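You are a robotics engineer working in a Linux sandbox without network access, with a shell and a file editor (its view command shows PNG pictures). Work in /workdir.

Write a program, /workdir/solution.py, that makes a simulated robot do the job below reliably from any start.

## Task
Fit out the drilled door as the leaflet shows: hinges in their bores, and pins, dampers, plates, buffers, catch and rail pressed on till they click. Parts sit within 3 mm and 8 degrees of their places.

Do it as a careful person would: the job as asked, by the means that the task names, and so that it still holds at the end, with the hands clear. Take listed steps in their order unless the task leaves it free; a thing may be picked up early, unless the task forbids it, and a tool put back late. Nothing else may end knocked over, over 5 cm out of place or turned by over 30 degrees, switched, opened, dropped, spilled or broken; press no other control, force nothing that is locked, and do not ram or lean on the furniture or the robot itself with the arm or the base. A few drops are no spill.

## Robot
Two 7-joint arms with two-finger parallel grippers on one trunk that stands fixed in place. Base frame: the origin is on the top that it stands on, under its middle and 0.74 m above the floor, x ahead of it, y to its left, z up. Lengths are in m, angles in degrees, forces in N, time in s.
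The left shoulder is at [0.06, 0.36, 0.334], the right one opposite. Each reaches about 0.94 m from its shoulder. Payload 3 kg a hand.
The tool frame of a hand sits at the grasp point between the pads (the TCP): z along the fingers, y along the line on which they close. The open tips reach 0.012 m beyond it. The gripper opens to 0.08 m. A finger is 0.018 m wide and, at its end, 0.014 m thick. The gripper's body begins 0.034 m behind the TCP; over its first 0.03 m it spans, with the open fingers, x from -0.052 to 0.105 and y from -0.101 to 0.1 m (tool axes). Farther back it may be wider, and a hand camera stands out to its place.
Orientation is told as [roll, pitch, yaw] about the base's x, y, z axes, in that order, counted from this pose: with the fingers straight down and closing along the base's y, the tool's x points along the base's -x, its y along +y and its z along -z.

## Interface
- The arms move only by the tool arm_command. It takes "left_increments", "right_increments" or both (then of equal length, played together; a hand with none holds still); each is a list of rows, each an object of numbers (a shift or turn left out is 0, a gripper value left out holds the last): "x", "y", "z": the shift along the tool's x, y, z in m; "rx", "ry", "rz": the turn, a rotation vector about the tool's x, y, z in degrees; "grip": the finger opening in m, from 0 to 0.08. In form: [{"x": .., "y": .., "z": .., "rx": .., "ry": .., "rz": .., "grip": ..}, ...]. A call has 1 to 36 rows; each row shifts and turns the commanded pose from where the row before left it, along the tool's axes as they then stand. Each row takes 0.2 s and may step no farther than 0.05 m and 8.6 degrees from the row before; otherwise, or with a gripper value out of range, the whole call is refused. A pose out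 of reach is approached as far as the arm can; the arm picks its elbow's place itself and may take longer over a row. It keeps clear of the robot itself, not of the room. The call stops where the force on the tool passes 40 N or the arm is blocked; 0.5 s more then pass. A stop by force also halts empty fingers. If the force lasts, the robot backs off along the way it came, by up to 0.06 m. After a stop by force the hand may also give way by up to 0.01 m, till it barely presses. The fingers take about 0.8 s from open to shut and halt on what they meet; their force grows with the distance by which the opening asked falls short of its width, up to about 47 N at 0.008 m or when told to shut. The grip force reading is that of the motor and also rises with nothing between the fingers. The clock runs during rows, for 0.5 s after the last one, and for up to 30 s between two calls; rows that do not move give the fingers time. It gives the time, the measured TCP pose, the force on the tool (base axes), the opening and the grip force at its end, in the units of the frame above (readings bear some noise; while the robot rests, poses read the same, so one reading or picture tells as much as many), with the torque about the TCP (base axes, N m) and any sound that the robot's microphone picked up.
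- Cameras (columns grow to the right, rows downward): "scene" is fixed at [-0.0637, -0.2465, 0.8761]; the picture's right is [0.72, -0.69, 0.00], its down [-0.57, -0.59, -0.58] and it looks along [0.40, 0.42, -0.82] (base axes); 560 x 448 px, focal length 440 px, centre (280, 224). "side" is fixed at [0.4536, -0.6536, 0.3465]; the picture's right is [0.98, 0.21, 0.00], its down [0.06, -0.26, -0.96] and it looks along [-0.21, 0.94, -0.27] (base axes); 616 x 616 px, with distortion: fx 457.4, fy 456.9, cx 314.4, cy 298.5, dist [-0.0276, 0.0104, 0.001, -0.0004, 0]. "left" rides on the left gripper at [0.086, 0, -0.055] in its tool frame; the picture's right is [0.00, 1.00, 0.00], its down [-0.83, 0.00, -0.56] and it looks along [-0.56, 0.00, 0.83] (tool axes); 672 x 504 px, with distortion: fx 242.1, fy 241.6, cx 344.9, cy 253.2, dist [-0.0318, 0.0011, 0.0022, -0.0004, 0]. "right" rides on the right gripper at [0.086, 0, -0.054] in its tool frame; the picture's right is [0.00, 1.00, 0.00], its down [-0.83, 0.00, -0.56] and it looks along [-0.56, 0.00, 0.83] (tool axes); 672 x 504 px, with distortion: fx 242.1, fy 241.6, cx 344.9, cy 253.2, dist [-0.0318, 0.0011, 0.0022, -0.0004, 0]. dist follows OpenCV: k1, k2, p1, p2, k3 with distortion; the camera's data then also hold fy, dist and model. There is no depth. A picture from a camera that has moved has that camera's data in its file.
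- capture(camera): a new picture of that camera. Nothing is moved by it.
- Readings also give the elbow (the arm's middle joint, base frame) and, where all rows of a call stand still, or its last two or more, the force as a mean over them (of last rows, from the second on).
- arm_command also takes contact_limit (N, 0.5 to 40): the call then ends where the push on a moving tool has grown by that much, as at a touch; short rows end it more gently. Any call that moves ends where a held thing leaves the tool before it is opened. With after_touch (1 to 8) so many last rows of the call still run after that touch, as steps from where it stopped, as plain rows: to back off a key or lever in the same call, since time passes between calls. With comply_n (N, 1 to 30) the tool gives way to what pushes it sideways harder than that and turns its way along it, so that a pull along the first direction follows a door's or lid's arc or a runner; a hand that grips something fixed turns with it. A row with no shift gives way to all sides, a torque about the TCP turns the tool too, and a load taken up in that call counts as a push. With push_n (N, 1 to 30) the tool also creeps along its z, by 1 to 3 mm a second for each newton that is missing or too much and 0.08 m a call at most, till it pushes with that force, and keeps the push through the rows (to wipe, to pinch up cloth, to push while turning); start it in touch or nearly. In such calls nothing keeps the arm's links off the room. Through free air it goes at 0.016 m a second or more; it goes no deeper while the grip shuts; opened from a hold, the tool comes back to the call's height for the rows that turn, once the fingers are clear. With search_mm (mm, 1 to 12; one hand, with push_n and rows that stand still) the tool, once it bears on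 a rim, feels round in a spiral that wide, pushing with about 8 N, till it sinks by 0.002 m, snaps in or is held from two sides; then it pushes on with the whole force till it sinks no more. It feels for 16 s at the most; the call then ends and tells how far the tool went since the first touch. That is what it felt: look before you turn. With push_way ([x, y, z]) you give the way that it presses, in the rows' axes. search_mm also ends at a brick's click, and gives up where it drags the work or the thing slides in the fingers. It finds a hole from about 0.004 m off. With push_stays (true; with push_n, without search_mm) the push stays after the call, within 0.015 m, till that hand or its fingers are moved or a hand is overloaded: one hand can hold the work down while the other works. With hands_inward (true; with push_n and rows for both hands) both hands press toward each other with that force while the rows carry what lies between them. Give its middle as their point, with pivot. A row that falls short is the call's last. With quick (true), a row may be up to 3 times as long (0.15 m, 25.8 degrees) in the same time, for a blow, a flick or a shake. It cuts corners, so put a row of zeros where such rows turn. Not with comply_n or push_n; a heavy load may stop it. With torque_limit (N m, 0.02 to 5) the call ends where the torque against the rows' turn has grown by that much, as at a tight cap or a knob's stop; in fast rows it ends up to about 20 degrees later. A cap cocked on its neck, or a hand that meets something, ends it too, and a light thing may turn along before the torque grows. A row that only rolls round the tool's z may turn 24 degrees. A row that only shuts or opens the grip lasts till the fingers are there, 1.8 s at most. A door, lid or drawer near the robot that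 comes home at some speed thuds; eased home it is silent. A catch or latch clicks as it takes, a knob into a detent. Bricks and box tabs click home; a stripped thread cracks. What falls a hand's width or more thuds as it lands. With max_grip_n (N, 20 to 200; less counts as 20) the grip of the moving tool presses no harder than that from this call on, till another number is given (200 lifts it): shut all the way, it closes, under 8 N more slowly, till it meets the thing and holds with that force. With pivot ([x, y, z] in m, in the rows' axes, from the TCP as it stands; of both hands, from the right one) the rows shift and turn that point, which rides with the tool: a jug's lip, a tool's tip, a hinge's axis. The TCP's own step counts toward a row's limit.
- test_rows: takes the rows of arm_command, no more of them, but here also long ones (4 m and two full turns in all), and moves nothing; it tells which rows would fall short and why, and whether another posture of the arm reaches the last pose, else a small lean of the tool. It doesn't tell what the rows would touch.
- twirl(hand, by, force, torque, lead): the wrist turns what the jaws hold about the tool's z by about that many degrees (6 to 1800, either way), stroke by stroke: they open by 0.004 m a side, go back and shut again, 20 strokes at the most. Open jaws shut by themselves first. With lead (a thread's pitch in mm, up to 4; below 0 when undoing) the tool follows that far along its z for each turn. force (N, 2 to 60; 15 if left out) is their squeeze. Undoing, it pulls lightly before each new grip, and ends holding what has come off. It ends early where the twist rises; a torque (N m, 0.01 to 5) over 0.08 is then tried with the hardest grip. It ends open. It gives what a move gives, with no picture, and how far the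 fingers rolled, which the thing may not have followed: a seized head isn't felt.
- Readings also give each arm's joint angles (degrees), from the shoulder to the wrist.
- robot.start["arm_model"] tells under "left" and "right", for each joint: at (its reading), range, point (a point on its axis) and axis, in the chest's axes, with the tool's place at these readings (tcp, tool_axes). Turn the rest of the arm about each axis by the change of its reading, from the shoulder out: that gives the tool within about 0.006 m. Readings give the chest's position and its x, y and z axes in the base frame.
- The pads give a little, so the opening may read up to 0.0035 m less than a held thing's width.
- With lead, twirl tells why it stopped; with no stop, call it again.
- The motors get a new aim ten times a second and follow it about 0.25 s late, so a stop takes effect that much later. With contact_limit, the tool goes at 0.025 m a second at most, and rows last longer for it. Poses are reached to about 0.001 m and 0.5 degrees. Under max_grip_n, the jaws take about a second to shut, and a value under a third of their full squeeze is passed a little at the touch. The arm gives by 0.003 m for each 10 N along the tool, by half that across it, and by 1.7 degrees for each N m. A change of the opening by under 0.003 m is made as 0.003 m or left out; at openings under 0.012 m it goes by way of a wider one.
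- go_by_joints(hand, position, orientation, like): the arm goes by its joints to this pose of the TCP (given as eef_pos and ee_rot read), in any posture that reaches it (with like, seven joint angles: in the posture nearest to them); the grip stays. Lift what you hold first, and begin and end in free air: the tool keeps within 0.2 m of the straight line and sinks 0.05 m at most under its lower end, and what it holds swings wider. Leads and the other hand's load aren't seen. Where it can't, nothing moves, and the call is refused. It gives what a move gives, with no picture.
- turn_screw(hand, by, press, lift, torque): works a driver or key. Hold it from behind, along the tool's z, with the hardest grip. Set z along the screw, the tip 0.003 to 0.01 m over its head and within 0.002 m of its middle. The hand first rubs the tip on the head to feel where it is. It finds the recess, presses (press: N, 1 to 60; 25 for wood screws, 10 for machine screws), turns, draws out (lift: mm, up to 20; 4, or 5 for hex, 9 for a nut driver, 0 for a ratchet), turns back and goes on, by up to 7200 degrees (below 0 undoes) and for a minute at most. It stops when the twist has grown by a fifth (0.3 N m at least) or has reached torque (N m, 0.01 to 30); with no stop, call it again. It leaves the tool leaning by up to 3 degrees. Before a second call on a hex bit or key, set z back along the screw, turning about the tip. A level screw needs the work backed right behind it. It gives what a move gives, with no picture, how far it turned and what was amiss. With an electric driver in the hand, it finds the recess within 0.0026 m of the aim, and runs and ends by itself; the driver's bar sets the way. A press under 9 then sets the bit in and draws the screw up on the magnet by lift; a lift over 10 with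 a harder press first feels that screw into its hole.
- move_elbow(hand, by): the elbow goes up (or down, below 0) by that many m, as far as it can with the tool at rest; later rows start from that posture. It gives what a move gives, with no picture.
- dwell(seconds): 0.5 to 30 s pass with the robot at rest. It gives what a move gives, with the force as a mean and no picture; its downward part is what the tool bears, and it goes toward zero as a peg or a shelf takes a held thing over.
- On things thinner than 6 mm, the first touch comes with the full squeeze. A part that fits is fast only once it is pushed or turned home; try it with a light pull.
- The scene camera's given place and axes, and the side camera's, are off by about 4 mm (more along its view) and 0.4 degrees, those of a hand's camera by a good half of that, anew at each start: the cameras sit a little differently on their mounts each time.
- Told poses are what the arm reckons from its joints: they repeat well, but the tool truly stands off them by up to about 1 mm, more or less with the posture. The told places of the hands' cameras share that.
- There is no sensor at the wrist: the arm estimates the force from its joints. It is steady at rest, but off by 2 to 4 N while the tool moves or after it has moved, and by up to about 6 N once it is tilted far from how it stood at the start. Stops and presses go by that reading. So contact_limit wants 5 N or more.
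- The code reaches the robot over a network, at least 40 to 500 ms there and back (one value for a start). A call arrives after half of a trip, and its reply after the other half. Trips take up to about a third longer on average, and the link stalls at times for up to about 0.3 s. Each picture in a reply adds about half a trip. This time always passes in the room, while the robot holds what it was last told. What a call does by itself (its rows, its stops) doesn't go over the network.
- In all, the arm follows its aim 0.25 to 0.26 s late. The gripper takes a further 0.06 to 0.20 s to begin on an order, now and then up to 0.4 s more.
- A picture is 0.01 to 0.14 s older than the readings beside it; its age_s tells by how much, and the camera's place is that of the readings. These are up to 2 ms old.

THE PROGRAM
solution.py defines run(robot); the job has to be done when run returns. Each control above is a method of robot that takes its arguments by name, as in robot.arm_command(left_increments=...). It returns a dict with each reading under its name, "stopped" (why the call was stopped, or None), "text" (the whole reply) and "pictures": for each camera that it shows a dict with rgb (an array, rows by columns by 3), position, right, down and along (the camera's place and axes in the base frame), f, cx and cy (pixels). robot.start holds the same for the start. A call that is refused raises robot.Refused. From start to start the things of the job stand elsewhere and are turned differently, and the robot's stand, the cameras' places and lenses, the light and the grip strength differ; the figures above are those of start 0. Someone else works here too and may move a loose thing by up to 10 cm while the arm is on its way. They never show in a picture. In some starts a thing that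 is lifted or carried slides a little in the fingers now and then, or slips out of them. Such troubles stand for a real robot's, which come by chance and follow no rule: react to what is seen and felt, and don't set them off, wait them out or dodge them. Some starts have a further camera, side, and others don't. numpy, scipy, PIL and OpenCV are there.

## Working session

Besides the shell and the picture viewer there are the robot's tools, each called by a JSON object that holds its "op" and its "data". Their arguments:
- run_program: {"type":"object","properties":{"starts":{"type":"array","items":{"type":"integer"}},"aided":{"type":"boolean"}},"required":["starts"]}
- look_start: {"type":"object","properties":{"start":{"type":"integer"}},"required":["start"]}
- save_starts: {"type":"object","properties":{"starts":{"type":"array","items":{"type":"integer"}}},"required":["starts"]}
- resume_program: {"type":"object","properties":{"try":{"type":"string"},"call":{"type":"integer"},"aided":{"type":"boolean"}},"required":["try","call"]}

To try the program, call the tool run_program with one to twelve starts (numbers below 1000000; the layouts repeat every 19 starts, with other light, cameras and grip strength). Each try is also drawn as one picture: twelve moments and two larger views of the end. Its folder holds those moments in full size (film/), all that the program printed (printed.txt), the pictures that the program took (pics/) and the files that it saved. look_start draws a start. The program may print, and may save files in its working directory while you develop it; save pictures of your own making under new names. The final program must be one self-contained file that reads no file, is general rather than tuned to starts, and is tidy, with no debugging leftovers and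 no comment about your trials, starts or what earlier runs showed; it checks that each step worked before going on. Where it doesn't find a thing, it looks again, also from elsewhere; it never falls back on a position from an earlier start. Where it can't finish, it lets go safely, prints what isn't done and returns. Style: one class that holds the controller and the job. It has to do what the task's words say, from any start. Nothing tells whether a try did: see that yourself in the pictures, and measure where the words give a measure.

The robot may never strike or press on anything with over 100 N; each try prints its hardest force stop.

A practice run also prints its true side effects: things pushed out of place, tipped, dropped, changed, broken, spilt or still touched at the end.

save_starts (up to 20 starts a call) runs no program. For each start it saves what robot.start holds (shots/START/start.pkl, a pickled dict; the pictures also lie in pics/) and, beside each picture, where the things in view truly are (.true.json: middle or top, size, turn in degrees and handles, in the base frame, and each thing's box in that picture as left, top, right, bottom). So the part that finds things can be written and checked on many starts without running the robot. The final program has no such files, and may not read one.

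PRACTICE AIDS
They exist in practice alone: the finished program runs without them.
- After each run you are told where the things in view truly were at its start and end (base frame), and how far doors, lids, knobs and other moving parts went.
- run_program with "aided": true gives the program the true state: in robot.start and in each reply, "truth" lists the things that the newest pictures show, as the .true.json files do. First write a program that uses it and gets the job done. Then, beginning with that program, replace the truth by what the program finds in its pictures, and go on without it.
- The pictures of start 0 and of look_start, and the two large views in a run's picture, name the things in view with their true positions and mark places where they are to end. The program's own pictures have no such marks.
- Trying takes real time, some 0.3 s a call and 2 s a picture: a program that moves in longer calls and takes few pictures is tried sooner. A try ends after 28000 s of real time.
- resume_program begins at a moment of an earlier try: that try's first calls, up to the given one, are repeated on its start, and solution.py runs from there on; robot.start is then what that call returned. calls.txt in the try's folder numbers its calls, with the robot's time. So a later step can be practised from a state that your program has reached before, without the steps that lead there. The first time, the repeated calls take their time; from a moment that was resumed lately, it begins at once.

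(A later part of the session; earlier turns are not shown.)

```bash
cd /workdir; sed -n 400,720p dev/src/d_ctl.py
```

```text
        self.parts.pop()
        screens = self.scenery()
        views = [without(view, self.things(), screens) for view in views]
        readings = [reading for spot in spots if (best := clearest(views, spot, screens, 2))
                    for reading in recognise([RAIL], spot, best, self.supports(), screens, 32, coarse=4)]
        rated, _, pose = max(readings, key=lambda reading: reading[0], default=(0, RAIL, None))
        if rated > RAIL.radius:
            self.add_part(RAIL, settled(RAIL, pose), rated)

    def survey_table(self):
        for arm in self.arms:
            self.survey(arm, put(self.board.pose, [15, 275 * arm.side, 0]), (315, 300), 7)

    def handiest(self, spot):
        """The arm that is best placed to look at a spot; after setbacks, at times the other one."""
        arm = min(self.arms, key=lambda arm: abs(norm((spot - arm.shoulder)[:2]) - 450))
        return self.other(arm) if self.snags % 4 == 3 else arm

    def look_round(self):
        """Looks afresh at the place from which a part has gone."""
        spot = self.mislaid[-1]
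        self.survey(self.handiest(spot), spot, (140, 140), 4)
        self.doubts.append(self.mislaid.pop())

    def find_door(self, arm):
        """Finds the door again from above."""
        self.park(self.other(arm))
        views = self.observe(arm, put(self.door.pose, grid(110, 170, 55).reshape(-1, 3) + 2 * Z), 260, 3)
        if not self.refit(self.door, views, (5, 5, 0.001, 0.001, 0.001, 2)):
            pose, share = locate(DOOR, self.door.pose, (120, 120), views, ())
            if share < 0.3:
                raise Setback("the door is not to be seen")
            self.relocate(self.door, pose)
        self.door_in_doubt = False
        for seat in self.seats:
            if seat.shape is HINGE and seat.part and not self.pinned(seat):
                self.check_hinge(seat.part, views)

    def pinned(self, cup):
        return any(seat.part and seat.shape is PIN and norm((seat.pose - cup.pose)[:3, 3]) < 40 for seat in self.seats)

    def check_hinge(self, part, views):
        """A hinge that has turned or risen in its bore counts as loose again."""
        poses = combine(part.pose, shift(np.outer([0, 5, 10], Z)), turn(Z, np.arange(-30, 31, 5)))
        scores = sweep(HINGE, poses, np.zeros((1, 3)), views, self.scenery(part), 2)
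        pose = fit(HINGE, poses[scores.argmax()], views, self.scenery(part), (1, 1, 2, 3, 3, 5))[0]
        error = inv(part.pose) @ pose
        self.log("hinge off by", error[:3, 3], turn_vector(error))
        if error[2, 3] > 3 or abs(turn_vector(error)[2]) > 4:
            part.pose = pose
            self.unseat(part)

    def examine(self, part):
        """What the thing at a part's place is and how it lies, seen from close by; None if there is nothing."""
        arm = self.handiest(centre(part))
        self.park(self.other(arm))
        self.spread(arm)
        views, form = self.close_views(arm, part, 3), part.shape
        readings = recognise(() if form is RAIL else SMALL_PARTS, centre(part), views, self.supports(),
                             self.scenery(part), hints=[(form, part.pose), (form, part.pose @ form.flip)])
        self.log("inspect", form.name, [(round(r), f.name, round(p[2, 2], 1)) for r, f, p in readings[:4]], put(readings[0][2], readings[0][1].middle))
        rated, form, pose = readings[0]
        if rated > form.evidence:
            return rated, form, settled(form, pose, Z / 2 + part.pose[:3, 2] * (part.shape is form))

    def inspect(self, part):
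        """Makes sure of a loose part before it is taken."""
        reading = self.examine(part)
        if not reading:
            self.lose(part)
            raise Setback("the %s is not where it was" % part.shape.name)
        part.rating, part.shape, part.pose = reading

    # ------------------------------------------------------------ planning

    def ways(self, arm, poses, grasps, part, rise, least=0.4, pull=0):
        """For each grasp, the easiest of the part's poses to use it at: cost, pose and joint angles.

        The hand has to be free to rise by so much and to back off along its fingers.
        """
        obstacles = self.scenery(part)
        tools, which = combine(poses, grasps["pose"]), np.tile(np.arange(len(grasps)), len(poses))
        alive = np.nonzero((tilt(tools) < 50) & (abs(tools[:, 2, 1]) < 0.45))[0]
        hands = hands_of(grasps)
        snug = clearance(place(tools[alive], hands[which[alive]]), obstacles, 4.0)
        alive, snug = alive[snug > least], snug[snug > least]
        tools, which = tools[alive], which[alive]
        gap = np.min([clearance(place(moved, hands[which]), obstacles, 7.0) for moved in (
            at(z=4) @ tools, at(z=rise / 2) @ tools, at(z=rise) @ tools, tools @ at(z=-STAND_OFF / 2),
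            tools @ at(z=-STAND_OFF))], 0)
        joints, strain = best_postures(arm, tools, arm.joints, pull)
        strain += blocked(tools[:, :3, 3] + 2 * Z, (tools @ at(z=-STAND_OFF / 2) @ CAMERA)[:, :3, 3], obstacles)
        partner = grown(arm_solids(self.other(arm), self.other(arm).parked)[0], 9)
        limbs = np.concatenate([arm_solids(arm, joints)[1], place(tools, PALM[-1:])], 1)
        strain += crowding(np.minimum(clearance(limbs, [*obstacles, *partner], 40.0),
                                      clearance(place(at(z=50), limbs), partner, 40.0)), 5, 10)
        found = Record(cost=np.full((len(poses), len(grasps)), np.inf), joints=np.zeros((len(poses), len(grasps), 7)))
        found.joints.reshape(-1, 7)[alive] = joints
        found.cost.flat[alive] = (grasps["cost"][which] + (tilt(tools) / 35) ** 2 + crowding(gap, least, 1.5) + strain
                                  + crowding(snug, least, 1) / 2 + self.random.uniform(0, self.snags, len(alive)))
        best = found.cost.argmin(0), np.arange(len(grasps))
        return Record(cost=found.cost[best], poses=poses[best[0]], joints=found.joints[best])

    def target(self, seat):
        return self.door.pose @ seat.pose

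    def fitting_costs(self, arm, part, seat):
        """How hard it is to fit the part with each of its grasps."""
        form = part.shape
        cost, fitting = np.full(len(form.grasps), np.inf), form.grasps["use"] == FITTING
        cost[fitting] = self.ways(arm, self.target(seat) @ form.symmetry, form.grasps[fitting], part,
                                  form.travel + HOVER).cost
        return cost

    def meeting(self, giver, part, grasp, onward):
        """How to pass a part held by this grasp to the other hand, given the onward costs of that hand's grasps."""
        form, taker, draw = part.shape, self.other(giver), self.random.integers
        choices = np.repeat(np.argsort(onward)[:80], len(form.symmetry))
        choices = self.random.permutation(choices[np.isfinite(onward[choices])])[:500]
        takes = form.grasps[choices]
        takes["pose"] = form.symmetry[draw(len(form.symmetry), size=len(takes))] @ takes["pose"]
        hands = hands_of(takes, 4)
        giving = place(grasp["pose"], hand_solids(grasp["width"]))
        leaving = place(grasp["pose"] @ shift([0 * Z, -15 * Z]), hand_solids(grasp["width"] + SPREAD)).reshape(-1, 4, 4)
        gap = np.minimum(clearance(place(takes["pose"] @ at(z=-15), hands), giving, 8.0),
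                         clearance(place(takes["pose"], hands), [*giving, *leaving], 8.0))
        cost = onward[choices] + crowding(gap, 1.2, 2)
        if not np.isfinite(cost).any():
            return Record(cost=np.inf)
        k = self.random.choice(np.argsort(cost)[:min(25, np.isfinite(cost).sum())], 4000)
        spots = self.random.uniform([230, -120, 110], [400, 120, 220], (4000, 3))
        poses = shift(spots) @ turn(Rotation.random(4000, self.random).as_rotvec(degrees=True))
        gives, gets = poses @ grasp["pose"], poses @ takes["pose"][k]
        cost = (cost[k] + (tilt(gives) / 70) ** 2 + (tilt(gets) / 70) ** 2 + spots[:, 2] / 200
                + giver.side * (gives[:, 1, 2] - gets[:, 1, 2]) + 1.5)
        i = np.argsort(cost)[:400]
        (give_joints, give_strain), (get_joints, get_strain) = (
            best_postures(arm, tools[i], arm.joints, pull=0) for arm, tools in ((giver, gives), (taker, gets)))
        cost, plans = cost[i] + give_strain + get_strain, [Record(cost=np.inf)]
        for j in np.argsort(cost)[:min(40, np.isfinite(cost).sum())]:
            limbs = [np.concatenate(arm_solids(arm, joints[j])[:2]) for arm, joints in ((giver, give_joints), (taker, get_joints))]
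            palms = [place(tools[i[j]], PALM) for tools in (gives, gets)]
            gap = min(clearance(limbs[0], [*limbs[1], *palms[1]], 60.0), clearance(limbs[1], palms[0], 60.0),
                      clearance(np.concatenate([limbs[0][3:], limbs[1][3:], *palms]), self.scenery(part), 60.0),
                      clearance(np.concatenate(palms), self.unknown, 60.0) + 25)
            plans.append(Record(cost=cost[j] + crowding(gap, 20, 15), pose=poses[i[j]], grasp=takes[k[i[j]]],
                                give_joints=give_joints[j], get_joints=get_joints[j]))
        return min(plans, key=lambda plan: plan.cost)

    def drags(self, part):
        """Plans to draw or roll a part under the fingertips to where there is more room round it."""
        edges, obstacles = put(part.pose, part.shape.edges[:, :3]), self.scenery(part)
        top = edges[edges[:, 2] > edges[:, 2].max() - 1].mean(0)
        pulls, below = put(turn(Z, np.arange(0, 360, 10)), [30 * X])[:, 0], floor(top[None], self.supports())
        moved = place(shift(0.5 * pulls + 3 * Z) @ part.pose, part.shape.solids)
        leeway = (clearance(moved, self.fixed[1:], 120.0) / 2 - abs(pulls @ part.pose[:3, 2]) * (part.shape.shaft > 0) / 10
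                  + clearance(moved, [solid for solid in obstacles if solid[2, 3] + solid[3, 2] > below + 1], 25.0))
        plans, left = [], leeway + self.random.uniform(0, 1 + 3 * self.doubt(part), len(pulls))
        for _ in range(3):
            i = left.argmax()
            left[pulls @ pulls[i] > 0.9 * 30 ** 2] = -np.inf
            trails = inv(part.pose) @ strokes(top + Z, pulls[i], obstacles, self.random)
            lengths = norm(trails[-1] - trails[0], axis=(1, 2))
            for arm in self.arms:
                ways = [self.ways(arm, part.pose[None], listed(poses, 0, 0, 0), part, 30) for poses in trails]
                cost = np.max([way.cost for way in ways], 0) - lengths / 10 + (leeway.max() - leeway[i]) / 2
                j = cost.argmin()
                plans.append(Record(cost=cost[j] + 34 - 4 * part.tries + 2 * self.doubt(part), arm=arm, use=DRAGGING,
                                    grasp=listed(trails[0], 0, 0, 0)[j], joints=ways[0].joints[j],
                                    pull=lengths[j] * unit(pulls[i])))
        return plans

    def plan(self, part, seat):
        """Which arm takes a loose part and how: to fit it, to pass it on, or to bring it into the open."""
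        form, plans = part.shape, []
        onward = {arm.name: self.fitting_costs(arm, part, seat) for arm in self.arms}

        def picks(arm, poses, grasps):
            ways = self.ways(arm, poses, grasps, part, 60)
            grasps = grasps.copy()
            grasps["pose"] = inv(part.pose) @ ways.poses @ grasps["pose"]
            return ways.cost, grasps, ways.joints

        def consider(i, use, rest):
            plans.append(Record(cost=cost[i] + rest, arm=arm, grasp=grasps[i], use=use, joints=joints[i]))

        for arm in self.arms:
            cost, grasps, joints = picks(arm, part.pose @ form.symmetry, form.grasps)
            direct = (cost + onward[arm.name]).argmin()
            consider(direct, FITTING, onward[arm.name][direct])
            consider(cost.argmin(), MOVING, 17 + 10 * part.moves)
            left, theirs = cost.copy(), onward[self.other(arm).name]
            left[grasps["use"] == FITTING] += 2
            for _ in range(8):
                i = left.argmin()
                if left[i] + theirs.min() + 5 < min(plan.cost for plan in plans):
                    consider(i, PASSING, 2 + self.meeting(arm, part, grasps[i], theirs).cost)
                left += 2 * (norm(form.grasps["pose"] - form.grasps["pose"][i], axis=(1, 2)) < 8)
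                left[i] = np.inf
        for good_enough in 20, 27, 34:
            if min(plan.cost for plan in plans) > good_enough:
                tight = tight_grasps(form, part.pose, self.scenery(part), self.random)
                for arm in self.arms:
                    cost, grasps, joints = picks(arm, part.pose[None], tight)
                    consider(cost.argmin(), MOVING, 18 + 10 * part.moves)
        if min(plan.cost for plan in plans) > 35 - 4 * part.tries:
            plans += self.drags(part)
        self.log("plans", form.name, [(p.arm.name[0], "MPFD"[p.use], round(float(p.cost), 1)) for p in plans if p.cost < 99])
        best = min(plans, key=lambda plan: plan.cost)
        if not np.isfinite(best.cost):
            raise Setback("no way to take the %s" % form.name)
        return best

    # ------------------------------------------------------------ handling

    def held(self, arm):
        """The grasp by which the arm holds its load now."""
        grasp = np.array([arm.grasp])
        grasp["pose"] = inv(arm.load.pose) @ arm.pose
        return grasp

    def approach(self, arm, part, grasp, joints):
        """Brings the open fingers to a part, after a last look at it; gives by what pose they miss it."""
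        hold = grasp["pose"]
        self.grip(arm, grasp["opening"])
        self.go_to(arm, part.pose @ hold @ at(z=-STAND_OFF), joints)
        before = centre(part)
        view = without(self.capture(arm), self.things(part), self.scenery())
        seen = self.refit(part, [view], (0.5, 0.5, 0.3, 0.3, 0.3, 1), (3, 2, 1.5, 1, 0.8))
        if not seen or norm(centre(part) - before) > 3.5:
            raise Setback("the %s has been moved" % part.shape.name)
        self.steer(arm, part.pose @ hold @ at(z=-14))
        self.glide(arm, part.pose @ hold @ at(z=0 if grasp["width"] else 5), step=2, contact_limit=6)
        self.log("reached", (inv(part.pose @ hold) @ arm.pose)[:3, 3], turn_vector(inv(part.pose @ hold) @ arm.pose))
        return inv(part.pose @ hold) @ arm.pose

    def take(self, arm, part, grasp, joints):
        """Closes the fingers on a part."""
        miss = self.approach(arm, part, grasp, joints)
        if norm(miss[:3, 3]) < 3.5:
            self.grip(arm, 0)
        error = arm.opening - grasp["width"] + 0.5
        if error > 2 or error < (0.4 * -grasp["width"] - 2 if grasp["use"] == MOVING else -3):
            self.withdraw(arm, grasp["opening"])
            raise Setback("the fingers do not close on the %s" % part.shape.name)
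        part.pose = arm.pose @ inv(grasp["pose"] @ shift(miss[:3, 3] * [1, 0, 1]) @ turn(turn_vector(miss) * Y))
        arm.load, arm.grasp = part, grasp

    def withdraw(self, arm, opening=None):
        """Lets go and backs off."""
        arm.load = None
        self.grip(arm, opening or arm.opening + SPREAD + 0.5)
        self.glide(arm, arm.pose @ at(z=-STAND_OFF), step=12)

    def drag(self, arm, part, plan):
        """Draws or rolls a part along under the shut fingertips."""
        self.approach(arm, part, plan.grasp, plan.joints)
        self.glide(arm, shift(plan.pull) @ arm.pose, step=1.2, push_n=8, push_way=(-arm.pose[2, :3]).tolist())
        self.glide(arm, arm.pose @ at(z=-STAND_OFF), step=8)
        self.lose(part)

    def doubt(self, part):
        """How often a part has been lost sight of at this part's place."""
        return sum(norm((centre(part) - spot)[:2]) < 8 for spot in self.doubts)

    def choose(self, form):
        """The most promising loose part of a kind: well seen, not hemmed in, or in the way on the door."""
        loose = [part for part in self.parts if part.shape is form and not part.seat]

        def promise(part):
            near = [norm(centre(one) - centre(part)) for one in loose]
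            on_door = (abs(put(inv(self.door.pose), centre(part)))[:2] < [110, 180]).all()
            return (min(part.rating / form.radius, 3) - part.tries - self.doubt(part)
                    - np.exp(-np.divide(near, 25)).sum() + 2 * on_door)

        return max(loose, key=promise, default=None)

    def fetch(self, seat):
        """Picks up a part for the seat."""
        part = self.choose(seat.shape)
        if not part or part.tries > 3:
            self.survey_table()
            raise Setback("no %s within reach" % seat.shape.name)
        try:
            self.inspect(part)
            self.compare(part)
            if part.shape is not seat.shape:
                raise Setback("that is no %s" % seat.shape.name)
            plan = self.plan(part, seat)
            self.park(self.other(plan.arm))
            if plan.use == DRAGGING:
                return self.drag(plan.arm, part, plan)
            self.take(plan.arm, part, plan.grasp, plan.joints)
        except Setback:
            part.tries += 1
            raise
        part.next = plan.use
        self.glide(plan.arm, at(z=max(30, seat.shape.travel + 8)) @ plan.arm.pose, step=5)

    def place_load(self, arm, views, leeway):
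        """Finds how the load sits between the pads; tells whether the views show it. One view can only confirm it."""
        part, screens = arm.load, self.scenery(arm.load)
        form = HELD_PLATE if part.shape is PLATE else part.shape
        pivot, angles = shift(put(arm.pose, 5 * Z)), np.arange(-24, 25, 6)
        poses = pivot @ turn(arm.pose[:3, 1], angles) @ inv(pivot) @ part.pose
        shifts = grid(9, 9, 1.5).reshape(-1, 3) @ arm.pose[:3, [0, 2, 1]].T
        scores = sweep(form, poses, shifts, views, screens, 1.5) - 0.15 * abs(angles)[:, None] - 0.5 * norm(shifts, axis=1)
        i, j = np.unravel_index(scores.argmax(), scores.shape)
        fits = [fit(form, pose, views, screens, leeway, pinch=arm.pose)[0]
                for pose in (part.pose, shift(shifts[j]) @ poses[i], part.pose @ form.flip)]
        ratings = np.array([rating(form, pose, views, screens) for pose in fits]) - [0, 4, 12 + 100 * (form is HELD_PLATE)]
        self.log("load", form.name, len(views), ratings, shifts[j], angles[i], (fits[ratings.argmax()] - part.pose)[:3, 3], turn_vector(fits[ratings.argmax()] @ inv(part.pose)))
        best = fits[ratings.argmax()]
        stray = norm(put(best, form.edges[:, :3]) - put(fits[0], form.edges[:, :3]), axis=1).max()
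        seen = ratings.max() > form.evidence * 2 / 3 and (len(views) > 1 or stray < 2.5)
        if seen:
            part.pose = best
        return seen

    def sight_load(self, arm):
        """Finds the load by the camera of the hand that holds it, from which the rail's bar hides its posts."""
```

```bash
cd /workdir; sed -n 720,990p dev/src/d_ctl.py
```

```text
        """Finds the load by the camera of the hand that holds it, from which the rail's bar hides its posts."""
        if arm.load.shape is RAIL:
            return False
        view = without(self.capture(arm), self.things(arm.load), self.scenery())
        return self.place_load(arm, [view], (0.5, 0.2, 0.5, 0.5, 1.5, 0.5))

    def sight_load_across(self, arm):
        """Finds the load by the camera of the other hand."""
        viewer = self.other(arm)
        self.spread(viewer)
        if not self.place_load(arm, self.close_views(viewer, arm.load, 2), (2, 2, 2, 1.5, 2.5, 1.5)):
            raise Setback("the %s is not seen between the fingers" % arm.load.shape.name)

    def hold_out(self, arm):
        """Holds the load out toward the other hand, where nothing hides it."""
        poses = at(330, 50 * arm.side, 170) @ turn(X, -45 * arm.side) @ turn(Z, self.random.uniform(-180, 180, 6)) @ DOWN
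        joints, cost = best_postures(arm, poses, arm.joints)
        self.go_to(arm, poses[cost.argmin()], joints[cost.argmin()])

    def hand_over(self, giver, seat):
        """Passes the load to the other hand."""
        part, taker = giver.load, self.other(giver)
        self.sight_load(giver)
        onward = self.fitting_costs(taker, part, seat)
        plan = self.meeting(giver, part, self.held(giver)[0], onward)
        if not np.isfinite(plan.cost):
            raise Setback("the hands cannot meet")
        self.park(taker)
        self.go_to(giver, plan.pose @ inv(part.pose) @ giver.pose, plan.give_joints)
        self.sight_load_across(giver)
        hand = place(part.pose @ plan.grasp["pose"], hand_solids(plan.grasp["opening"]))
        if clearance(hand, place(giver.pose, hand_solids(giver.opening))) < 0:
            raise Setback("the %s has slid in the fingers" % part.shape.name)
        self.take(taker, part, plan.grasp, plan.get_joints)
        part.next = FITTING
        self.withdraw(giver)

    def put_down(self, arm):
        """Lays the load on a free place of the door, where both hands can get at it."""
        part, form = arm.load, arm.load.shape
        self.park(self.other(arm))
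        spots = put(self.door.pose, [[x, y, 0] for x in (25, -55) for y in (0, 30, -30, 110, -110)])
        free = clearance(place(shift(spots), [cylinder(form.radius, 1, 30)]), self.scenery(part, self.door, self.board), 40.0)
        spot = spots[(free - np.arange(len(spots)) + self.random.uniform(0, 5 * (part.moves + self.snags), len(spots))).argmax()]
        rests = [poses for poses in resting_poses(form, spot, self.supports()) if poses[0, 2, 3] > spot[2] - 1]
        way = self.ways(arm, at(z=1.5) @ combine(np.concatenate(rests), form.symmetry), self.held(arm), part, 40, -1.5)
        if not np.isfinite(way.cost[0]):
            raise Setback("no place to lay the %s" % form.name)
        goal = way.poses[0] @ inv(part.pose) @ arm.pose
        self.go_to(arm, at(z=14) @ goal, way.joints[0])
        if not self.glide(arm, at(z=-6) @ goal, step=1, contact_limit=5):
            self.lift(arm, 0.6)
        part.moves, part.tries = part.moves + 1, 0
        self.withdraw(arm)

    # ------------------------------------------------------------ fitting

    def push(self, arm, force):
        """Pushes straight down, easing off what presses sideways, till a click is heard or the tool sinks no more."""
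        clicks, idle, ease = self.clicks, arm.force, 0 * Z
        for attempt in range(6):
            before = arm.pose[2, 3]
            rows = [dict(zip("xyz", (ease @ arm.pose[:3, :3] / 2000).tolist()))] * 2 + [{}] * 6
            self.command(arm, rows, push_n=force, push_way=(-arm.pose[2, :3]).tolist())
            ease = SIDEWAYS_GIVE * (arm.force - idle) * [1, 1, 0]
            if self.clicks > clicks or before - arm.pose[2, 3] < 1 and (norm(ease) < 0.7 or attempt > 1):
                return

    def sight_door(self, arm):
        """Corrects the door's pose for this posture of the arm; gives the view."""
        view = self.capture(arm)
        if not self.refit(self.door, [view], (3, 3, 1, 0.02, 0.02, 1)):
            self.door_in_doubt = True
            raise Setback("the door has been moved")
        return view

    def hold_over(self, arm, seat):
        """Brings the load precisely over its seat."""
        part, form = arm.load, seat.shape
        self.park(self.other(arm))
        way = self.ways(arm, self.target(seat) @ form.symmetry, self.held(arm), part, form.travel + HOVER, -1)
        if not np.isfinite(way.cost[0]):
            part.next = PASSING
            raise Setback("the %s cannot be fitted as it is held" % form.name)
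        turned = inv(self.target(seat)) @ way.poses[0]

        def above(height):
            return at(z=form.travel + height) @ self.target(seat) @ turned @ inv(part.pose) @ arm.pose

        self.go_above(arm, above(HOVER), way.joints[0])
        if (not self.sight_load(arm) or self.snags % 4 == 2) and self.snags % 4 != 3:
            if self.snags:
                self.hold_out(arm)
            self.sight_load_across(arm)
            self.sight_load(arm)
            self.park(self.other(arm))
        if not np.isfinite(self.ways(arm, self.target(seat) @ turned[None], self.held(arm), part, HOVER, -2).cost[0]):
            raise Setback("the %s has slid in the fingers" % form.name)
        self.compare(part)
        self.go_near(arm, above(HOVER), way.joints[0])
        view = self.sight_door(arm)
        if form is not RAIL and not self.refit(part, [view], (0.3, 0.1, 0.3, 0.3, 1, 0.3), (2, 1.5, 1, 0.8), arm.pose):
            self.sight_load(arm)
        self.compare(part)
        self.steer(arm, above(5))

    def insert(self, arm, seat):
        """Sets the load on its seat, pushes it in and lets go."""
        part, form = arm.load, seat.shape
        self.hold_over(arm, seat)
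        clicks = self.clicks

        def height():
            return (part.pose - self.target(seat))[2, 3]

        def outside():
            return height() > (4 if form is RAIL else form.travel - 3.5) and self.clicks == clicks

        self.glide(arm, shift((self.target(seat) - part.pose)[:3, 3] - 2 * Z) @ arm.pose, step=2, contact_limit=8)
        self.log("height", height(), "of", form.travel)
        if outside() and form.shaft:
            self.push(arm, 14)
        if outside():
            self.command(arm, [{}] * 3, push_n=12, search_mm=4, push_way=(-arm.pose[2, :3]).tolist())
            self.log("searched", height(), (part.pose - self.target(seat))[:2, 3])
        if not outside() and self.clicks == clicks and (form is not HINGE or height() > 1.5):
            self.push(arm, 12 if form is HINGE else 26)
        self.log("pushed", height(), (part.pose - self.target(seat))[:2, 3], self.clicks - clicks)
        if height() > (2.5 if form is HINGE else form.travel - 5) and self.clicks == clicks:
            self.lift(arm, form.travel + HOVER - height())
            self.door_in_doubt = True
            raise Setback("the %s does not go in" % form.name)
        self.withdraw(arm)
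        part.seat, seat.part, part.pose = seat, part, self.target(seat)
        seat.done = form is HINGE or self.clicks > clicks
        self.sight_door(arm)
        self.compare(part)
        self.log("SEATED", form.name, seat.done)

    def press(self, seat):
        """Presses a part that sits on its seat with the fingertips till it clicks."""
        part, form = seat.part, seat.shape
        ways = [self.ways(arm, part.pose @ form.symmetry, form.presses, part, 30, pull=0.015) for arm in self.arms]
        arm, way = min(zip(self.arms, ways), key=lambda pair: pair[1].cost.min())
        i, clicks = way.cost.argmin(), self.clicks
        if not np.isfinite(way.cost[i]):
            raise Setback("no way to press the %s" % form.name)
        relative = inv(part.pose) @ way.poses[i] @ form.presses["pose"][i]
        self.park(self.other(arm))
        self.grip(arm, form.presses["opening"][i])
        self.go_near(arm, at(z=max(form.travel, 20) + 5) @ part.pose @ relative, way.joints[i])
        self.sight_door(arm)
        home = part.pose @ relative
        self.steer(arm, at(z=max(form.travel, 12) + 2) @ home)
        missing = self.glide(arm, at(z=-6) @ home, step=2, contact_limit=7) and self.clicks == clicks
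        for force in 18, 30:
            if not missing and self.clicks == clicks:
                self.push(arm, force)
        if not missing and self.clicks == clicks:
            self.glide(arm, at(z=-8) @ arm.pose, step=1)
        height = (arm.pose - home)[2, 3]
        self.lift(arm, max(form.travel, 30))
        self.log("PRESSED", form.name, height, self.clicks - clicks, missing)
        seat.done = self.clicks > clicks
        if missing:
            self.lose(part)
        elif not seat.done:
            self.review(seat, height)
        if not seat.done:
            raise Setback("the %s does not click" % form.name)

    def review(self, seat, height):
        """Looks at a part that does not click at this height; unless it sits as it should, it counts as loose again."""
        part, home = seat.part, self.target(seat)
        part.pose = at(z=max(height, 0)) @ home
        reading = self.examine(part)
        _, form, pose = reading or (0, part.shape, part.pose)
        error = inv(home) @ pose
        if form is PLATE and height < 3:
            pose = pose @ form.flip
        elif form is seat.shape and error[2, 2] > 0.9 and norm(error[:2, 3]) < 4:
            part.pose = home
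            return
        part.shape, part.pose = form, pose
        self.unseat(part)

    # ------------------------------------------------------------ the job

    def holder(self):
        return next((arm for arm in self.arms if arm.load), None)

    def advance(self, seat):
        """Does the next thing that brings a part home to the seat."""
        arm = self.holder()
        if self.door_in_doubt:
            self.find_door(arm or self.handiest(centre(self.door)))
        elif self.mislaid and not arm:
            self.look_round()
        else:
            if seat.part:
                self.press(seat)
            elif not arm:
                self.fetch(seat)
            elif arm.load.shape is not seat.shape:
                self.put_down(arm)
            elif arm.load.next == FITTING:
                self.insert(arm, seat)
            elif arm.load.next == PASSING:
                self.hand_over(arm, seat)
            else:
                self.put_down(arm)
            self.snags = 0

    def fill_seats(self):
        """Works on the seats in their order, and changes the approach when setbacks recur."""
        while seat := next((seat for seat in self.seats if not seat.done), None):
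            seat.steps += 1
            if seat.steps > 45 or self.snags > 15:
                raise Setback("the %s cannot be brought home" % seat.shape.name)
            try:
                self.advance(seat)
            except Setback as reason:
                self.snags += 1
                self.log("SETBACK", reason)
                if self.holder() and self.snags % 4 == 0:
                    part = self.holder().load
                    part.next = PASSING if part.next == MOVING else MOVING
            self.checkpoint()

    def persist(self, action, *arguments):
        for tries_left in 2, 1, 0:
            try:
                return action(*arguments)
            except Setback:
                if not tries_left:
                    raise

    def let_go(self, arm):
        """Lays down what the hand still holds, or at least lowers it till it bears."""
        try:
            self.persist(self.put_down, arm)
        except Setback:
            if arm.load:
                self.glide(arm, at(z=-min(arm.pose[2, 3], 170)) @ arm.pose, step=5, contact_limit=6)
                self.withdraw(arm)

    def run(self):
        try:
            self.persist(self.find_workplace)
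            for arm in self.arms:
                self.persist(self.calibrate, arm)
            self.persist(self.survey_table)
            self.checkpoint()
            self.fill_seats()
        except (Setback, self.robot.Refused) as reason:
            print("Stopped:", reason)
        self.finish()

    def finish(self):
        for action, arm in product((self.let_go, self.park), self.arms):
            try:
                if arm.load or action == self.park:
                    self.persist(action, arm)
            except (Setback, self.robot.Refused) as reason:
                print("While clearing the hands:", reason)
        missing = [seat.shape.name for seat in self.seats if not seat.done]
        print("Not fitted: " + ", ".join(missing) if missing else "The door is fitted out.")


def run(robot):
    DoorFitter(robot).run()
```

```bash
cd /workdir; cat dev/dv.py dev/job.py dev/launcher.py dev/ed.py dev/build.py dev/ev.sh dev/lg.sh; nproc; free -g
```

```text
"""dev subclass: logging and recording"""
from devkit import *
from d_ctl import *
import inspect as insp
NAMES={'cup hinge':HINGE,'hinge damper':DAMPER,'cross plate':PLATE,'locking pin':PIN,'door buffer':BUFFER,'catch button':CATCH,'glove rail':RAIL}
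SH={f.name:f for f in SMALL_PARTS+(RAIL,BOARD,DOOR,LEAFLET)}
class Dev(DoorFitter):
    k=0; save=True
    def log(s,*a,dump=None):
        s.robot.log('   ',*[round(float(x),2) if isinstance(x,np.floating) else x for x in a])
        if dump and s.save: pickle.dump(dump,open('d%03d.pkl'%s.k,'wb'))
    def capture(s,arm):
        r=s.robot.capture(camera=arm.name); s.k+=1
        own=s.body(arm); own=own[norm(own[:,:3,3]-put(arm.pose,CAMERA[:3,3]),axis=1)>50]
        scr=np.concatenate([own,s.body(s.other(arm))])
        tag='/'.join(f.function for f in insp.stack(0)[5:0:-1] if f.function not in('run','<listcomp>','observe','<module>','_run_code','_run_module_as_main','fill','advance'))
        pic=dict(r['pictures'][arm.name])
        if s.save:
            pickle.dump(dict(pic=pic,screens=scr,arm=arm.name,tag=tag,T=arm.pose,q=arm.joints,opening=arm.opening,truth=r.get('truth'),corr=arm.correction,
             things=[(t.shape.name,t.pose) for t in s.things()],load=arm.load and (arm.load.shape.name,arm.load.pose)),open('v%03d.pkl'%s.k,'wb'))
        s.robot.log('    view',s.k,tag)
        return make_view(pic,arm.correction,scr)
    def compare(s,part):
        T=[t for t in s.robot.truth or () if NAMES.get(t['name']) is part.shape]
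        if T:
            t=min(T,key=lambda t:norm(np.array(t['centre'])*1000-centre(part)))
            s.log('TRUTH',part.shape.name,np.array(t['centre'])*1000,'yaw',t['yaw'],'tilt',t['tilt'],'mine-true',centre(part)-np.array(t['centre'])*1000,'my tilt %.0f yaw %.0f'%(180-tilt(part.pose),np.degrees(np.arctan2(part.pose[1,0],part.pose[0,0]))-90))

    def checkpoint(s):
        if not s.save: return
        d={k:v for k,v in vars(s).items() if k!='robot'}
        with open('ck%04d.pkl'%s.robot.n,'wb') as f: P(f).dump(d)
        s.robot.log('    CHECKPOINT',s.robot.n)
    @classmethod
    def resume(cls,robot,path):
        s=cls.__new__(cls); s.__dict__.update(U(open(path,'rb')).load()); s.robot=robot; robot.n=int(path[-8:-4]); return s
class P(pickle.Pickler):
    def persistent_id(s,o): return o.name if isinstance(o,Record) and hasattr(o,'edges') else None
class U(pickle.Unpickler):
    def persistent_load(s,n): return SH[n]
from dv import *
import traceback
def main(robot,ck=None,order=None,pre=None):
    try:
        if not ck:
            c=Dev(Spy(robot))
            if order: c.seats=[c.seats[i] for i in order]
            if pre: pre(c)
            return c.run()
        c=Dev.resume(Spy(robot),'/workdir/runs/'+ck); c.note(robot.start)
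        if pre: pre(c)
        try:
            if order: c.seats=[c.seats[i] for i in order]+[s for i,s in enumerate(c.seats) if i not in order and s.done]
            c.fill_seats()
        except Setback as e: print('Stopped',e)
        c.finish()
    except Exception: traceback.print_exc(file=sys.stdout)
import sys; sys.path.insert(0,'/workdir/dev')
from job import main
def run(robot): main(robot)
def edit(name,*pairs):
    p='/workdir/dev/src/'+name.replace('.py','')+'.py'; s=open(p).read()
    for a,b in zip(pairs[::2],pairs[1::2]):
        assert s.count(a)==1,(s.count(a),a)
        s=s.replace(a,b)
    open(p,'w').write(s)
def func(name,fname,text,indent=4):
    """replace (or delete, with text='') a whole def"""
    import re
    p='/workdir/dev/src/'+name.replace('.py','')+'.py'; s=open(p).read(); pad=' '*indent
    m=re.search(r'^%sdef %s\(.*?(?=^\n+(?: {0,%d}\S)|\Z)'%(pad,fname,indent),s,re.S|re.M); assert m,fname
    s=s[:m.start()]+text.lstrip('\n')+s[m.end():]
    open(p,'w').write(s)
"""concatenate the source into one self-contained file: build.py OUT"""
import re,sys
out=[]
for name in ('a_geo','b_things','c_vis','d_ctl'):
    s=open(f'/workdir/dev/src/{name}.py').read()
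    s=re.sub(r'^from \w+ import \*\n+','',s,flags=re.M)
    s=re.sub(r'^ *self\.(log|compare|checkpoint)\(.*\)\n','',s,flags=re.M)
    out.append(s.strip('\n'))
s='\n\n\n'.join(out)+'\n'
compile(s,'solution.py','exec')
open(sys.argv[1],'w').write(s)
print(len(s.splitlines()),'lines; longest',max(map(len,s.splitlines())))
#!/bin/bash
# ev.sh RUN: event overview
awk '/^#[0-9]/{n=$1;t=$2} /SETBACK|SEATED|PRESSED|pushed|searched|height|REFUSED|hinge off|plans/{print n,t,$0}' /workdir/runs/$1/log.txt | sed -e 's/  */ /g' -e 's/np.float64//g' -e 's/it found no way there.*like.://' -e "s/plans \([a-z]*\) .*/plan \1/" | awk '{if($3=="height"||$3=="pushed"||$3=="searched"||$3=="plan"){$1="";$2=""; printf "%s;",$0} else print $0}' | sed 's/  */ /g' | cut -c1-${W:-200}
#!/bin/bash
# lg.sh run [from call] [to call]: compact log
awk -v a=${2:-0} -v b=${3:-99999} '/^#[0-9]/{n=substr($1,2)+0} n>=a&&n<=b' /workdir/runs/$1*/log.txt | sed -e "s,stops so far[^|]*,," -e 's/ q \[[^]]*\]//' -e 's/np.float64//g' -e 's/  */ /g' -e 's/\[ /[/g' -e 's/head pan, tilt: \[[^]]*\]//' -e 's/stopped in row/row/' -e 's/ w[0-9]* / /' -e "s/'contact_limit'/cl/" | cut -c1-${W:-190}
2
               total        used        free      shared  buff/cache   available
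Mem:               3           0           3           0           0           3
Swap:              0           0           0
```

```bash
cd /workdir/dev; ls /workdir/runs/024_start40/ck09* /workdir/runs/024_start40/ck10* | xargs -n1 basename | tr '\n' ' '; ./lg.sh 024_start40 960 1000 | head -90; cat pt.py; cat vt2.py; cat devkit.py
```

```text
ck0908.pkl ck0915.pkl ck0925.pkl ck0954.pkl ck0961.pkl ck0972.pkl ck0988.pkl ck0993.pkl ck0994.pkl ck0995.pkl ck0996.pkl ck0997.pkl ck0998.pkl ck0999.pkl ck1000.pkl ck1001.pkl ck1002.pkl ck1003.pkl ck1004.pkl ck1005.pkl ck1006.pkl ck1007.pkl ck1008.pkl #960 t1981 R [0.3 -0.6 20.2] x11 {cl: 7} -> [264.3 -4.4 72.4] [-0.2 0. -90.2] F [-0.7 -2. 1.6] gap 0.0 
#961 t1984 R [-0. -0.1 -30. ] x2 -> [264.4 -3.2 103.8] [-0.2 -0.4 -90.3] F [0. -2. 0.] gap 0.0 
 PRESSED rail -6.59 0 True
 SETBACK the rail does not click
 CHECKPOINT 961
#962 t1987 R J err [0. 0.1 1. ] dq 0 -> [486.5 -334.6 228.7] [4.2 7.7 110.4] F [-2. -2.2 -1.2] gap 0.0 
#963 t1990 R J err [0.4 -0.1 0.4] dq 1 -> [335.9 -635.7 381.7] [0. -0.1 -45.1] F [-1.1 -4.4 -0.7] gap 0.0 
#964 t1993 L J err [-0.1 -0.4 -0.1] dq 2 -> [452.4 296.5 287.6] [-8.4 -1.9 -36.1] F [-0.4 0.5 -0.4] gap 80.1 
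#965 t1996 L J err [0.1 0.1 -0.2] dq 0 -> [247.8 25.7 199.6] [-11.2 -11. -112.2] F [1. -0.2 0. ] gap 80.1 
 view 189 fill_seats/look_round/survey
#967 t2000 L J err [0.2 -0.5 0.2] dq 2 -> [205.6 -97.3 206.5] [-10.6 -18.6 104.3] F [-0.7 -0.8 -0.2] gap 80.1 
 view 190 fill_seats/look_round/survey
#969 t2002 L J err [-0.2 -0.4 0. ] dq 0 -> [335.2 -95.5 183.5] [-10.4 -24.2 159.2] F [0.3 -0.6 -0.7] gap 80.1 
 view 191 fill_seats/look_round/survey
#971 t2005 L J err [-0.2 0.5 0.6] dq 2 -> [411.7 76.7 202.5] [-16.9 -22.8 -168. ] F [1.2 -1. -1.2] gap 80.1 
 view 192 fill_seats/look_round/survey
 refit board [-0.1 -0.1 -0. ] [-0. -0. 0.1] 4557.05 5675.84
 refit door [-1.1 -0.3 -0. ] [0. -0. 0.2] 3037.06 3897.62
 refit leaflet [-0.7 1. 0. ] [0. 0. 0.4] 1139.97 2160.3
 found rail [310.7 -320.1 39.5] 0
 refit rail [-0. -0.1 0.1] [0. -0.2 -0. ] 16.19 230.36
 found rail [279.6 -2.6 31.8] 110.41
 CHECKPOINT 972
#973 t2019 L J err [-0.3 -0. 0. ] dq 2 -> [275.2 -3.4 122.6] [-5.4 -17.3 177. ] F [0.9 0.1 -0.4] gap 80.1 
 view 193 fetch/inspect/examine/close_views
#975 t2024 L J err [0.3 0. -0.3] dq 1 -> [259.2 -65.8 115.1] [10.2 4.8 -82.4] F [-0.8 0.4 0.2] gap 80.1 
 view 194 fetch/inspect/examine/close_views
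#977 t2027 L J err [-0. 0.6 0.2] dq 2 -> [317.6 25.7 104.9] [1.7 -5.6 -88.3] F [-0.7 -0.3 -1.4] gap 80.1 
 view 195 fetch/inspect/examine/close_views
 inspect rail [(135, 'rail', (0.0)), (-68, 'rail', (-0.0))] [279. -3.2 32.8]
 TRUTH rail [280. -3. 33.] yaw 90.0 tilt 90 mine-true [-1. -0.2 -0.2] my tilt 90 yaw 78
 plans rail [('l', 'M', 18.5), ('l', 'P', 9.1), ('l', 'P', 8.8), ('l', 'P', 12.4), ('l', 'P', 11.7), ('r', 'M', 18.4), ('r', 'P', 9.6), ('r', 'P', 12.1), ('r', 'P', 9.2)]
#979 t2032 L [0 0 0] x1 [17.4] -> [317.5 25.4 104.9] [1.7 -5.5 -88.3] F [-0.5 -0.3 -1.5] gap 17.5 
#980 t2035 L J err [0.2 -0.1 -0.3] dq 6 -> [285.7 53.6 103.7] [0. -0.2 0.1] F [0. -0.8 0. ] gap 17.5 
#981 t2036 L [7.3 7.2 27.3] x2 -> [278.3 60.6 77.2] [0. 0.4 0.1] F [0.1 -1.2 0.1] gap 17.5 
 view 196 fill_seats/fetch/take/approach
 refit rail [0.8 -0.4 -0.2] [0. 0.2 0.3] 254.93 489.46
#983 t2039 L [-0.8 -0.3 22. ] x2 -> [278.8 60.8 54.7] [0. -0.1 0.2] F [-0.8 -0.3 0.7] gap 17.5 
#984 t2040 L [-0.2 -0.5 -0.5] x1 -> [279.7 60. 55.1] [0. 0.2 0.5] F [-1.2 -0.3 -0.4] gap 17.5 
#985 t2041 L [0.7 0.3 -0.1] x1 -> [278.7 60. 54.8] [0. 0.2 0.5] F [-1.8 -0.3 -0.4] gap 17.5 
#986 t2043 L [-0.3 0.3 13.6] x7 {cl: 6} -> [278.4 60.6 42. ] [0. 0.2 0. ] F [-0.1 -1.3 0.3] gap 17.5 
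 reached [0.6 0.3 -0.8] [0. 0. 0.3]
#987 t2045 L [0 0 0] x1 [0.0] -> [278.3 60.3 42.1] [0. 0.1 -0.1] F [0.4 -1.4 0.4] gap 9.8 
#988 t2047 L [0.1 0. -30. ] x7 -> [278.6 60. 71.4] [0. 0.2 -0.1] F [-0.1 0.1 -0.3] gap 9.8 
 CHECKPOINT 988
#989 t2049 L [-9.1 -9.2 -35.9] x2 -> [287.6 51. 108.4] [0. 0.2 0. ] F [-0.6 0. -1.2] gap 9.8 
#990 t2054 L J err [-0.3 -0.1 -0.5] dq 16 -> [211.7 -166.8 231.1] [3. 20.8 129.8] F [-2.1 -0.7 -1.5] gap 9.8 
#991 t2056 R [0 0 0] x1 [80.0] -> [336.1 -635.5 381.4] [0. -0.1 -45. ] F [-0.4 -3.3 0.4] gap 80.1 
#992 t2060 R [-0.1 0. -54. ] x3 -> [335.9 -635.7 436.2] [0. -0.2 -45. ] F [1.3 -3.1 -0.7] gap 80.1 
#993 t2064 R [-0. 0. -54.] x3 -> [335.8 -635.3 489.6] [0. -0.1 -45. ] F [-0.2 -2.4 1.2] gap 80.1 
 SETBACK no place to look from
 CHECKPOINT 993
#994 t2067 R [-0. 0. -54.] x3 -> [335.7 -635.1 543.6] [0. -0.1 -45. ] F [-0.8 -1.5 0.2] gap 80.1 
 SETBACK no free way for the right arm
 CHECKPOINT 994
#995 t2071 R [-0. 0. -54.] x3 -> [335.6 -634.7 597.6] [0. -0.1 -45. ] F [0.5 -2.1 -0.5] gap 80.1 
 SETBACK no free way for the right arm
 CHECKPOINT 995
#996 t2074 R [-0. 0. -54.] x3 -> [335.5 -635.4 651.5] [0. -0.1 -45. ] F [2. -4. 1.5] gap 80.1 
 SETBACK no free way for the right arm
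 CHECKPOINT 996
#997 t2075 R [-0. 0. -54.] x3 -> [336.1 -635.8 705. ] [0. -0.1 -45. ] F [0.2 -2. 1.7] gap 80.1 
 SETBACK no free way for the right arm
 CHECKPOINT 997
#998 t2077 R [19.6 -0. -54. ] x3 -> [322. -621.3 759. ] [0. -0.3 -45. ] F [-0.2 -3.7 0.4] gap 80.1 
 SETBACK no free way for the right arm
 CHECKPOINT 998
#999 t2080 R [13.9 -14.1 -55.5] x3 -> [297.5 -620.6 813.6] [4.3 -12.3 -37.8] F [-1.7 -2.3 1.1] gap 80.1 
 SETBACK no free way for the right arm
 CHECKPOINT 999
#1000 t2082 R [-10.5 -17.6 -53.2] x3 -> [284.8 -633.3 867.8] [-7.9 -21.8 -28. ] F [1.8 -2.1 0.3] gap 80.1 
 SETBACK no free way for the right arm
 CHECKPOINT 1000
"""offline planner test on true layouts"""
from vt2 import *
from fake import Fake
def truepose(t,rng):
    f=NAMES[t['name']]; c=np.array(t['centre'])*1000
    if t['tilt']<5: T=turn(Z,t['yaw']+90)
    elif t['tilt']>170: T=turn(X,180)
    elif f.shaft: T=turn(Z,t['yaw'])@turn(Y,90)
    elif t['tilt']>80:
        down={'hinge':[1,0,.035],'damper':[Y,X,-Y][rng.integers(3)] if c[2]%9>1.5 and c[2]%9<2.5 else X,'plate':X}[f.name]
        T=np.eye(4); T[:3,:3]=Rotation.align_vectors([-Z],[down])[0].as_matrix(); T=turn(Z,t['yaw'])@T
    else: T=turn(X,t['tilt']*(-1 if c[1]>400 else 1))@turn(Z,t['yaw']+90)
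    return shift(c)@T@shift(-f.middle)
def setup(n):
    fk=Fake(n); c=Dev(Spy(fk)); c.save=False; fk.c.arms=c.arms; fk.arm={a.name:a for a in c.arms}; c.log=lambda *a,**k:0
    y0,W=nominal(n); c.board,c.door,c.leaflet=W[:3]; c.add_part(RAIL,W[3].pose,0); rng=np.random.default_rng(n)
    for t in layout(n):
        if t['name'] in NAMES and t['name']!='glove rail': c.add_part(NAMES[t['name']],truepose(t,rng),50)
    c.unknown=ceiling(88)
    return c
if __name__=='__main__':
  for n in map(int,sys.argv[1:]):
    c=setup(n); print('==',n)
    for st in [c.seats]:
        for seat in st:
            L=[p for p in c.parts if p.shape is seat.shape and not p.seat]
            if not L: continue
            p=L[0]; t0=time.time(); out=[]; c.log=lambda *a,**k:out.append(a)
            try: pl=c.plan(p,seat); r='%s %s %.1f tilt %.0f w%.1f'%(pl.arm.name,'MPFD'[pl.use],pl.cost,tilt(p.pose@pl.grasp['pose']),pl.grasp['width'])
            except Setback as e: r=str(e)
            print('%-7s %s t%3.0f  %-32s %.0fs '%(p.shape.name,centre(p).round(),180-tilt(p.pose),r,time.time()-t0),' '.join('%s%s%.0f'%x for x in out[0][2]),flush=True)
            p.seat=seat; seat.part=p; p.pose=c.target(seat)
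from dv import *
from vt import overlay,zoom,rect,grid as mont,desc,solids_of
from lay import layout
import glob
def load(run,sel=None):
    R=glob.glob(f'/workdir/runs/{run}*')[0]; D=[]
    for f in sorted(glob.glob(R+'/v*.pkl')):
        n=int(f.split('/v')[-1][:-4])
        if isinstance(sel,(list,range,tuple)) and n not in sel: continue
        d=pickle.load(open(f,'rb')); d['n']=n
        if callable(sel) and not sel(d): continue
        D.append(d)
    return D
def view(d):
    v=make_view(d['pic'],d['corr'],d['screens']); v.n=d['n']; return v
def things(d): return [Record(shape=SH[n],pose=p) for n,p in d['things']]
def nominal(n):
    T=layout(n%19); y0=[t for t in T if t['name']=='glove rail'][0]['centre'][1]*1000+315
    lf=[t for t in T if t['name']=='door leaflet'][0]
    return y0,[Record(shape=BOARD,pose=at(310,y0,9)),Record(shape=DOOR,pose=at(290,y0,27)),Record(shape=LEAFLET,pose=at(lf['centre'][0]*1000,lf['centre'][1]*1000)@turn(Z,lf['yaw']+90)@at(-100)),Record(shape=RAIL,pose=at(310,y0-315,14)@turn(Z,90))]
"""dev only: logging robot proxy"""
import sys,time,pickle,json,os; sys.path.insert(0,'/workdir/dev/src')
import numpy as np
np.set_printoptions(precision=1,suppress=True,linewidth=200)
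class Spy:
    def __init__(s,robot):
        s._r=robot; s.start=robot.start; s.Refused=robot.Refused; s.f=open('log.txt','w'); s.t0=time.time(); s.n=0; s.npic=0; s.truth=robot.start.get('truth'); s.last=robot.start
    def log(s,*a):
        print(*[round(x,2) if isinstance(x,float) else x for x in a],file=s.f,flush=True)
    def __getattr__(s,name):
        fn=getattr(s._r,name)
        def call(**kw):
            s.n+=1
            try: r=fn(**kw)
            except s.Refused as e:
                s.n-=1; s.log('#-',name,'REFUSED',e,{k:(np.round(v,3).tolist() if isinstance(v,list) and not isinstance(v[0],dict) else v) for k,v in kw.items()}); raise
            if 'truth' in r: s.truth=r['truth']
            if name=='capture':
                s.npic+=1; return r
            if name=='test_rows':
                s.log('#%d'%s.n,name,r['text']); return r
            s.last=r
            h=kw.get('hand') or ('right' if 'right_increments' in kw else 'left')
            rows=kw.get(h+'_increments',[])
            d=np.array([sum(w.get(k,0) for w in rows)*1000 for k in 'xyz'])
            opt={k:(np.round(v,2).tolist() if k=='push_way' else v) for k,v in kw.items() if k not in ('hand','position','orientation','like',h+'_increments')}
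            extra=[l for l in r['text'].split('\n') if not l.startswith(('left_','right_','chest','time','left j','right j'))]
            extra=' | '.join(extra).replace("the force on the tool changed by as much as was asked; the commanded pose now lies on the row's line, as far along as the tool got",'TOUCH')
            p=np.array(r[h+'_eef_pos'])*1000
            if name=='go_by_joints': what='J err %s dq %.0f'%(p-np.array(kw['position'])*1000,abs(np.array(kw['like'])-r[h+'_joint angles']).max())
            else: what='%s x%d %s %s'%(d,len(rows),[round(w['grip']*1000,1) for w in rows if 'grip' in w][:1] or '',opt or '')
            s.log('#%d t%.0f w%.0f'%(s.n,r['time'],time.time()-s.t0),h[0].upper(),what,'->',p,np.round(r[h+'_ee_rot'],1),'F',np.array(r[h+'_contact_force']),'gap %.1f'%(r[h+'_finger_gap']*1000),'q',np.round(r[h+'_joint angles']).astype(int).tolist(),extra)
            return r
        return call
```

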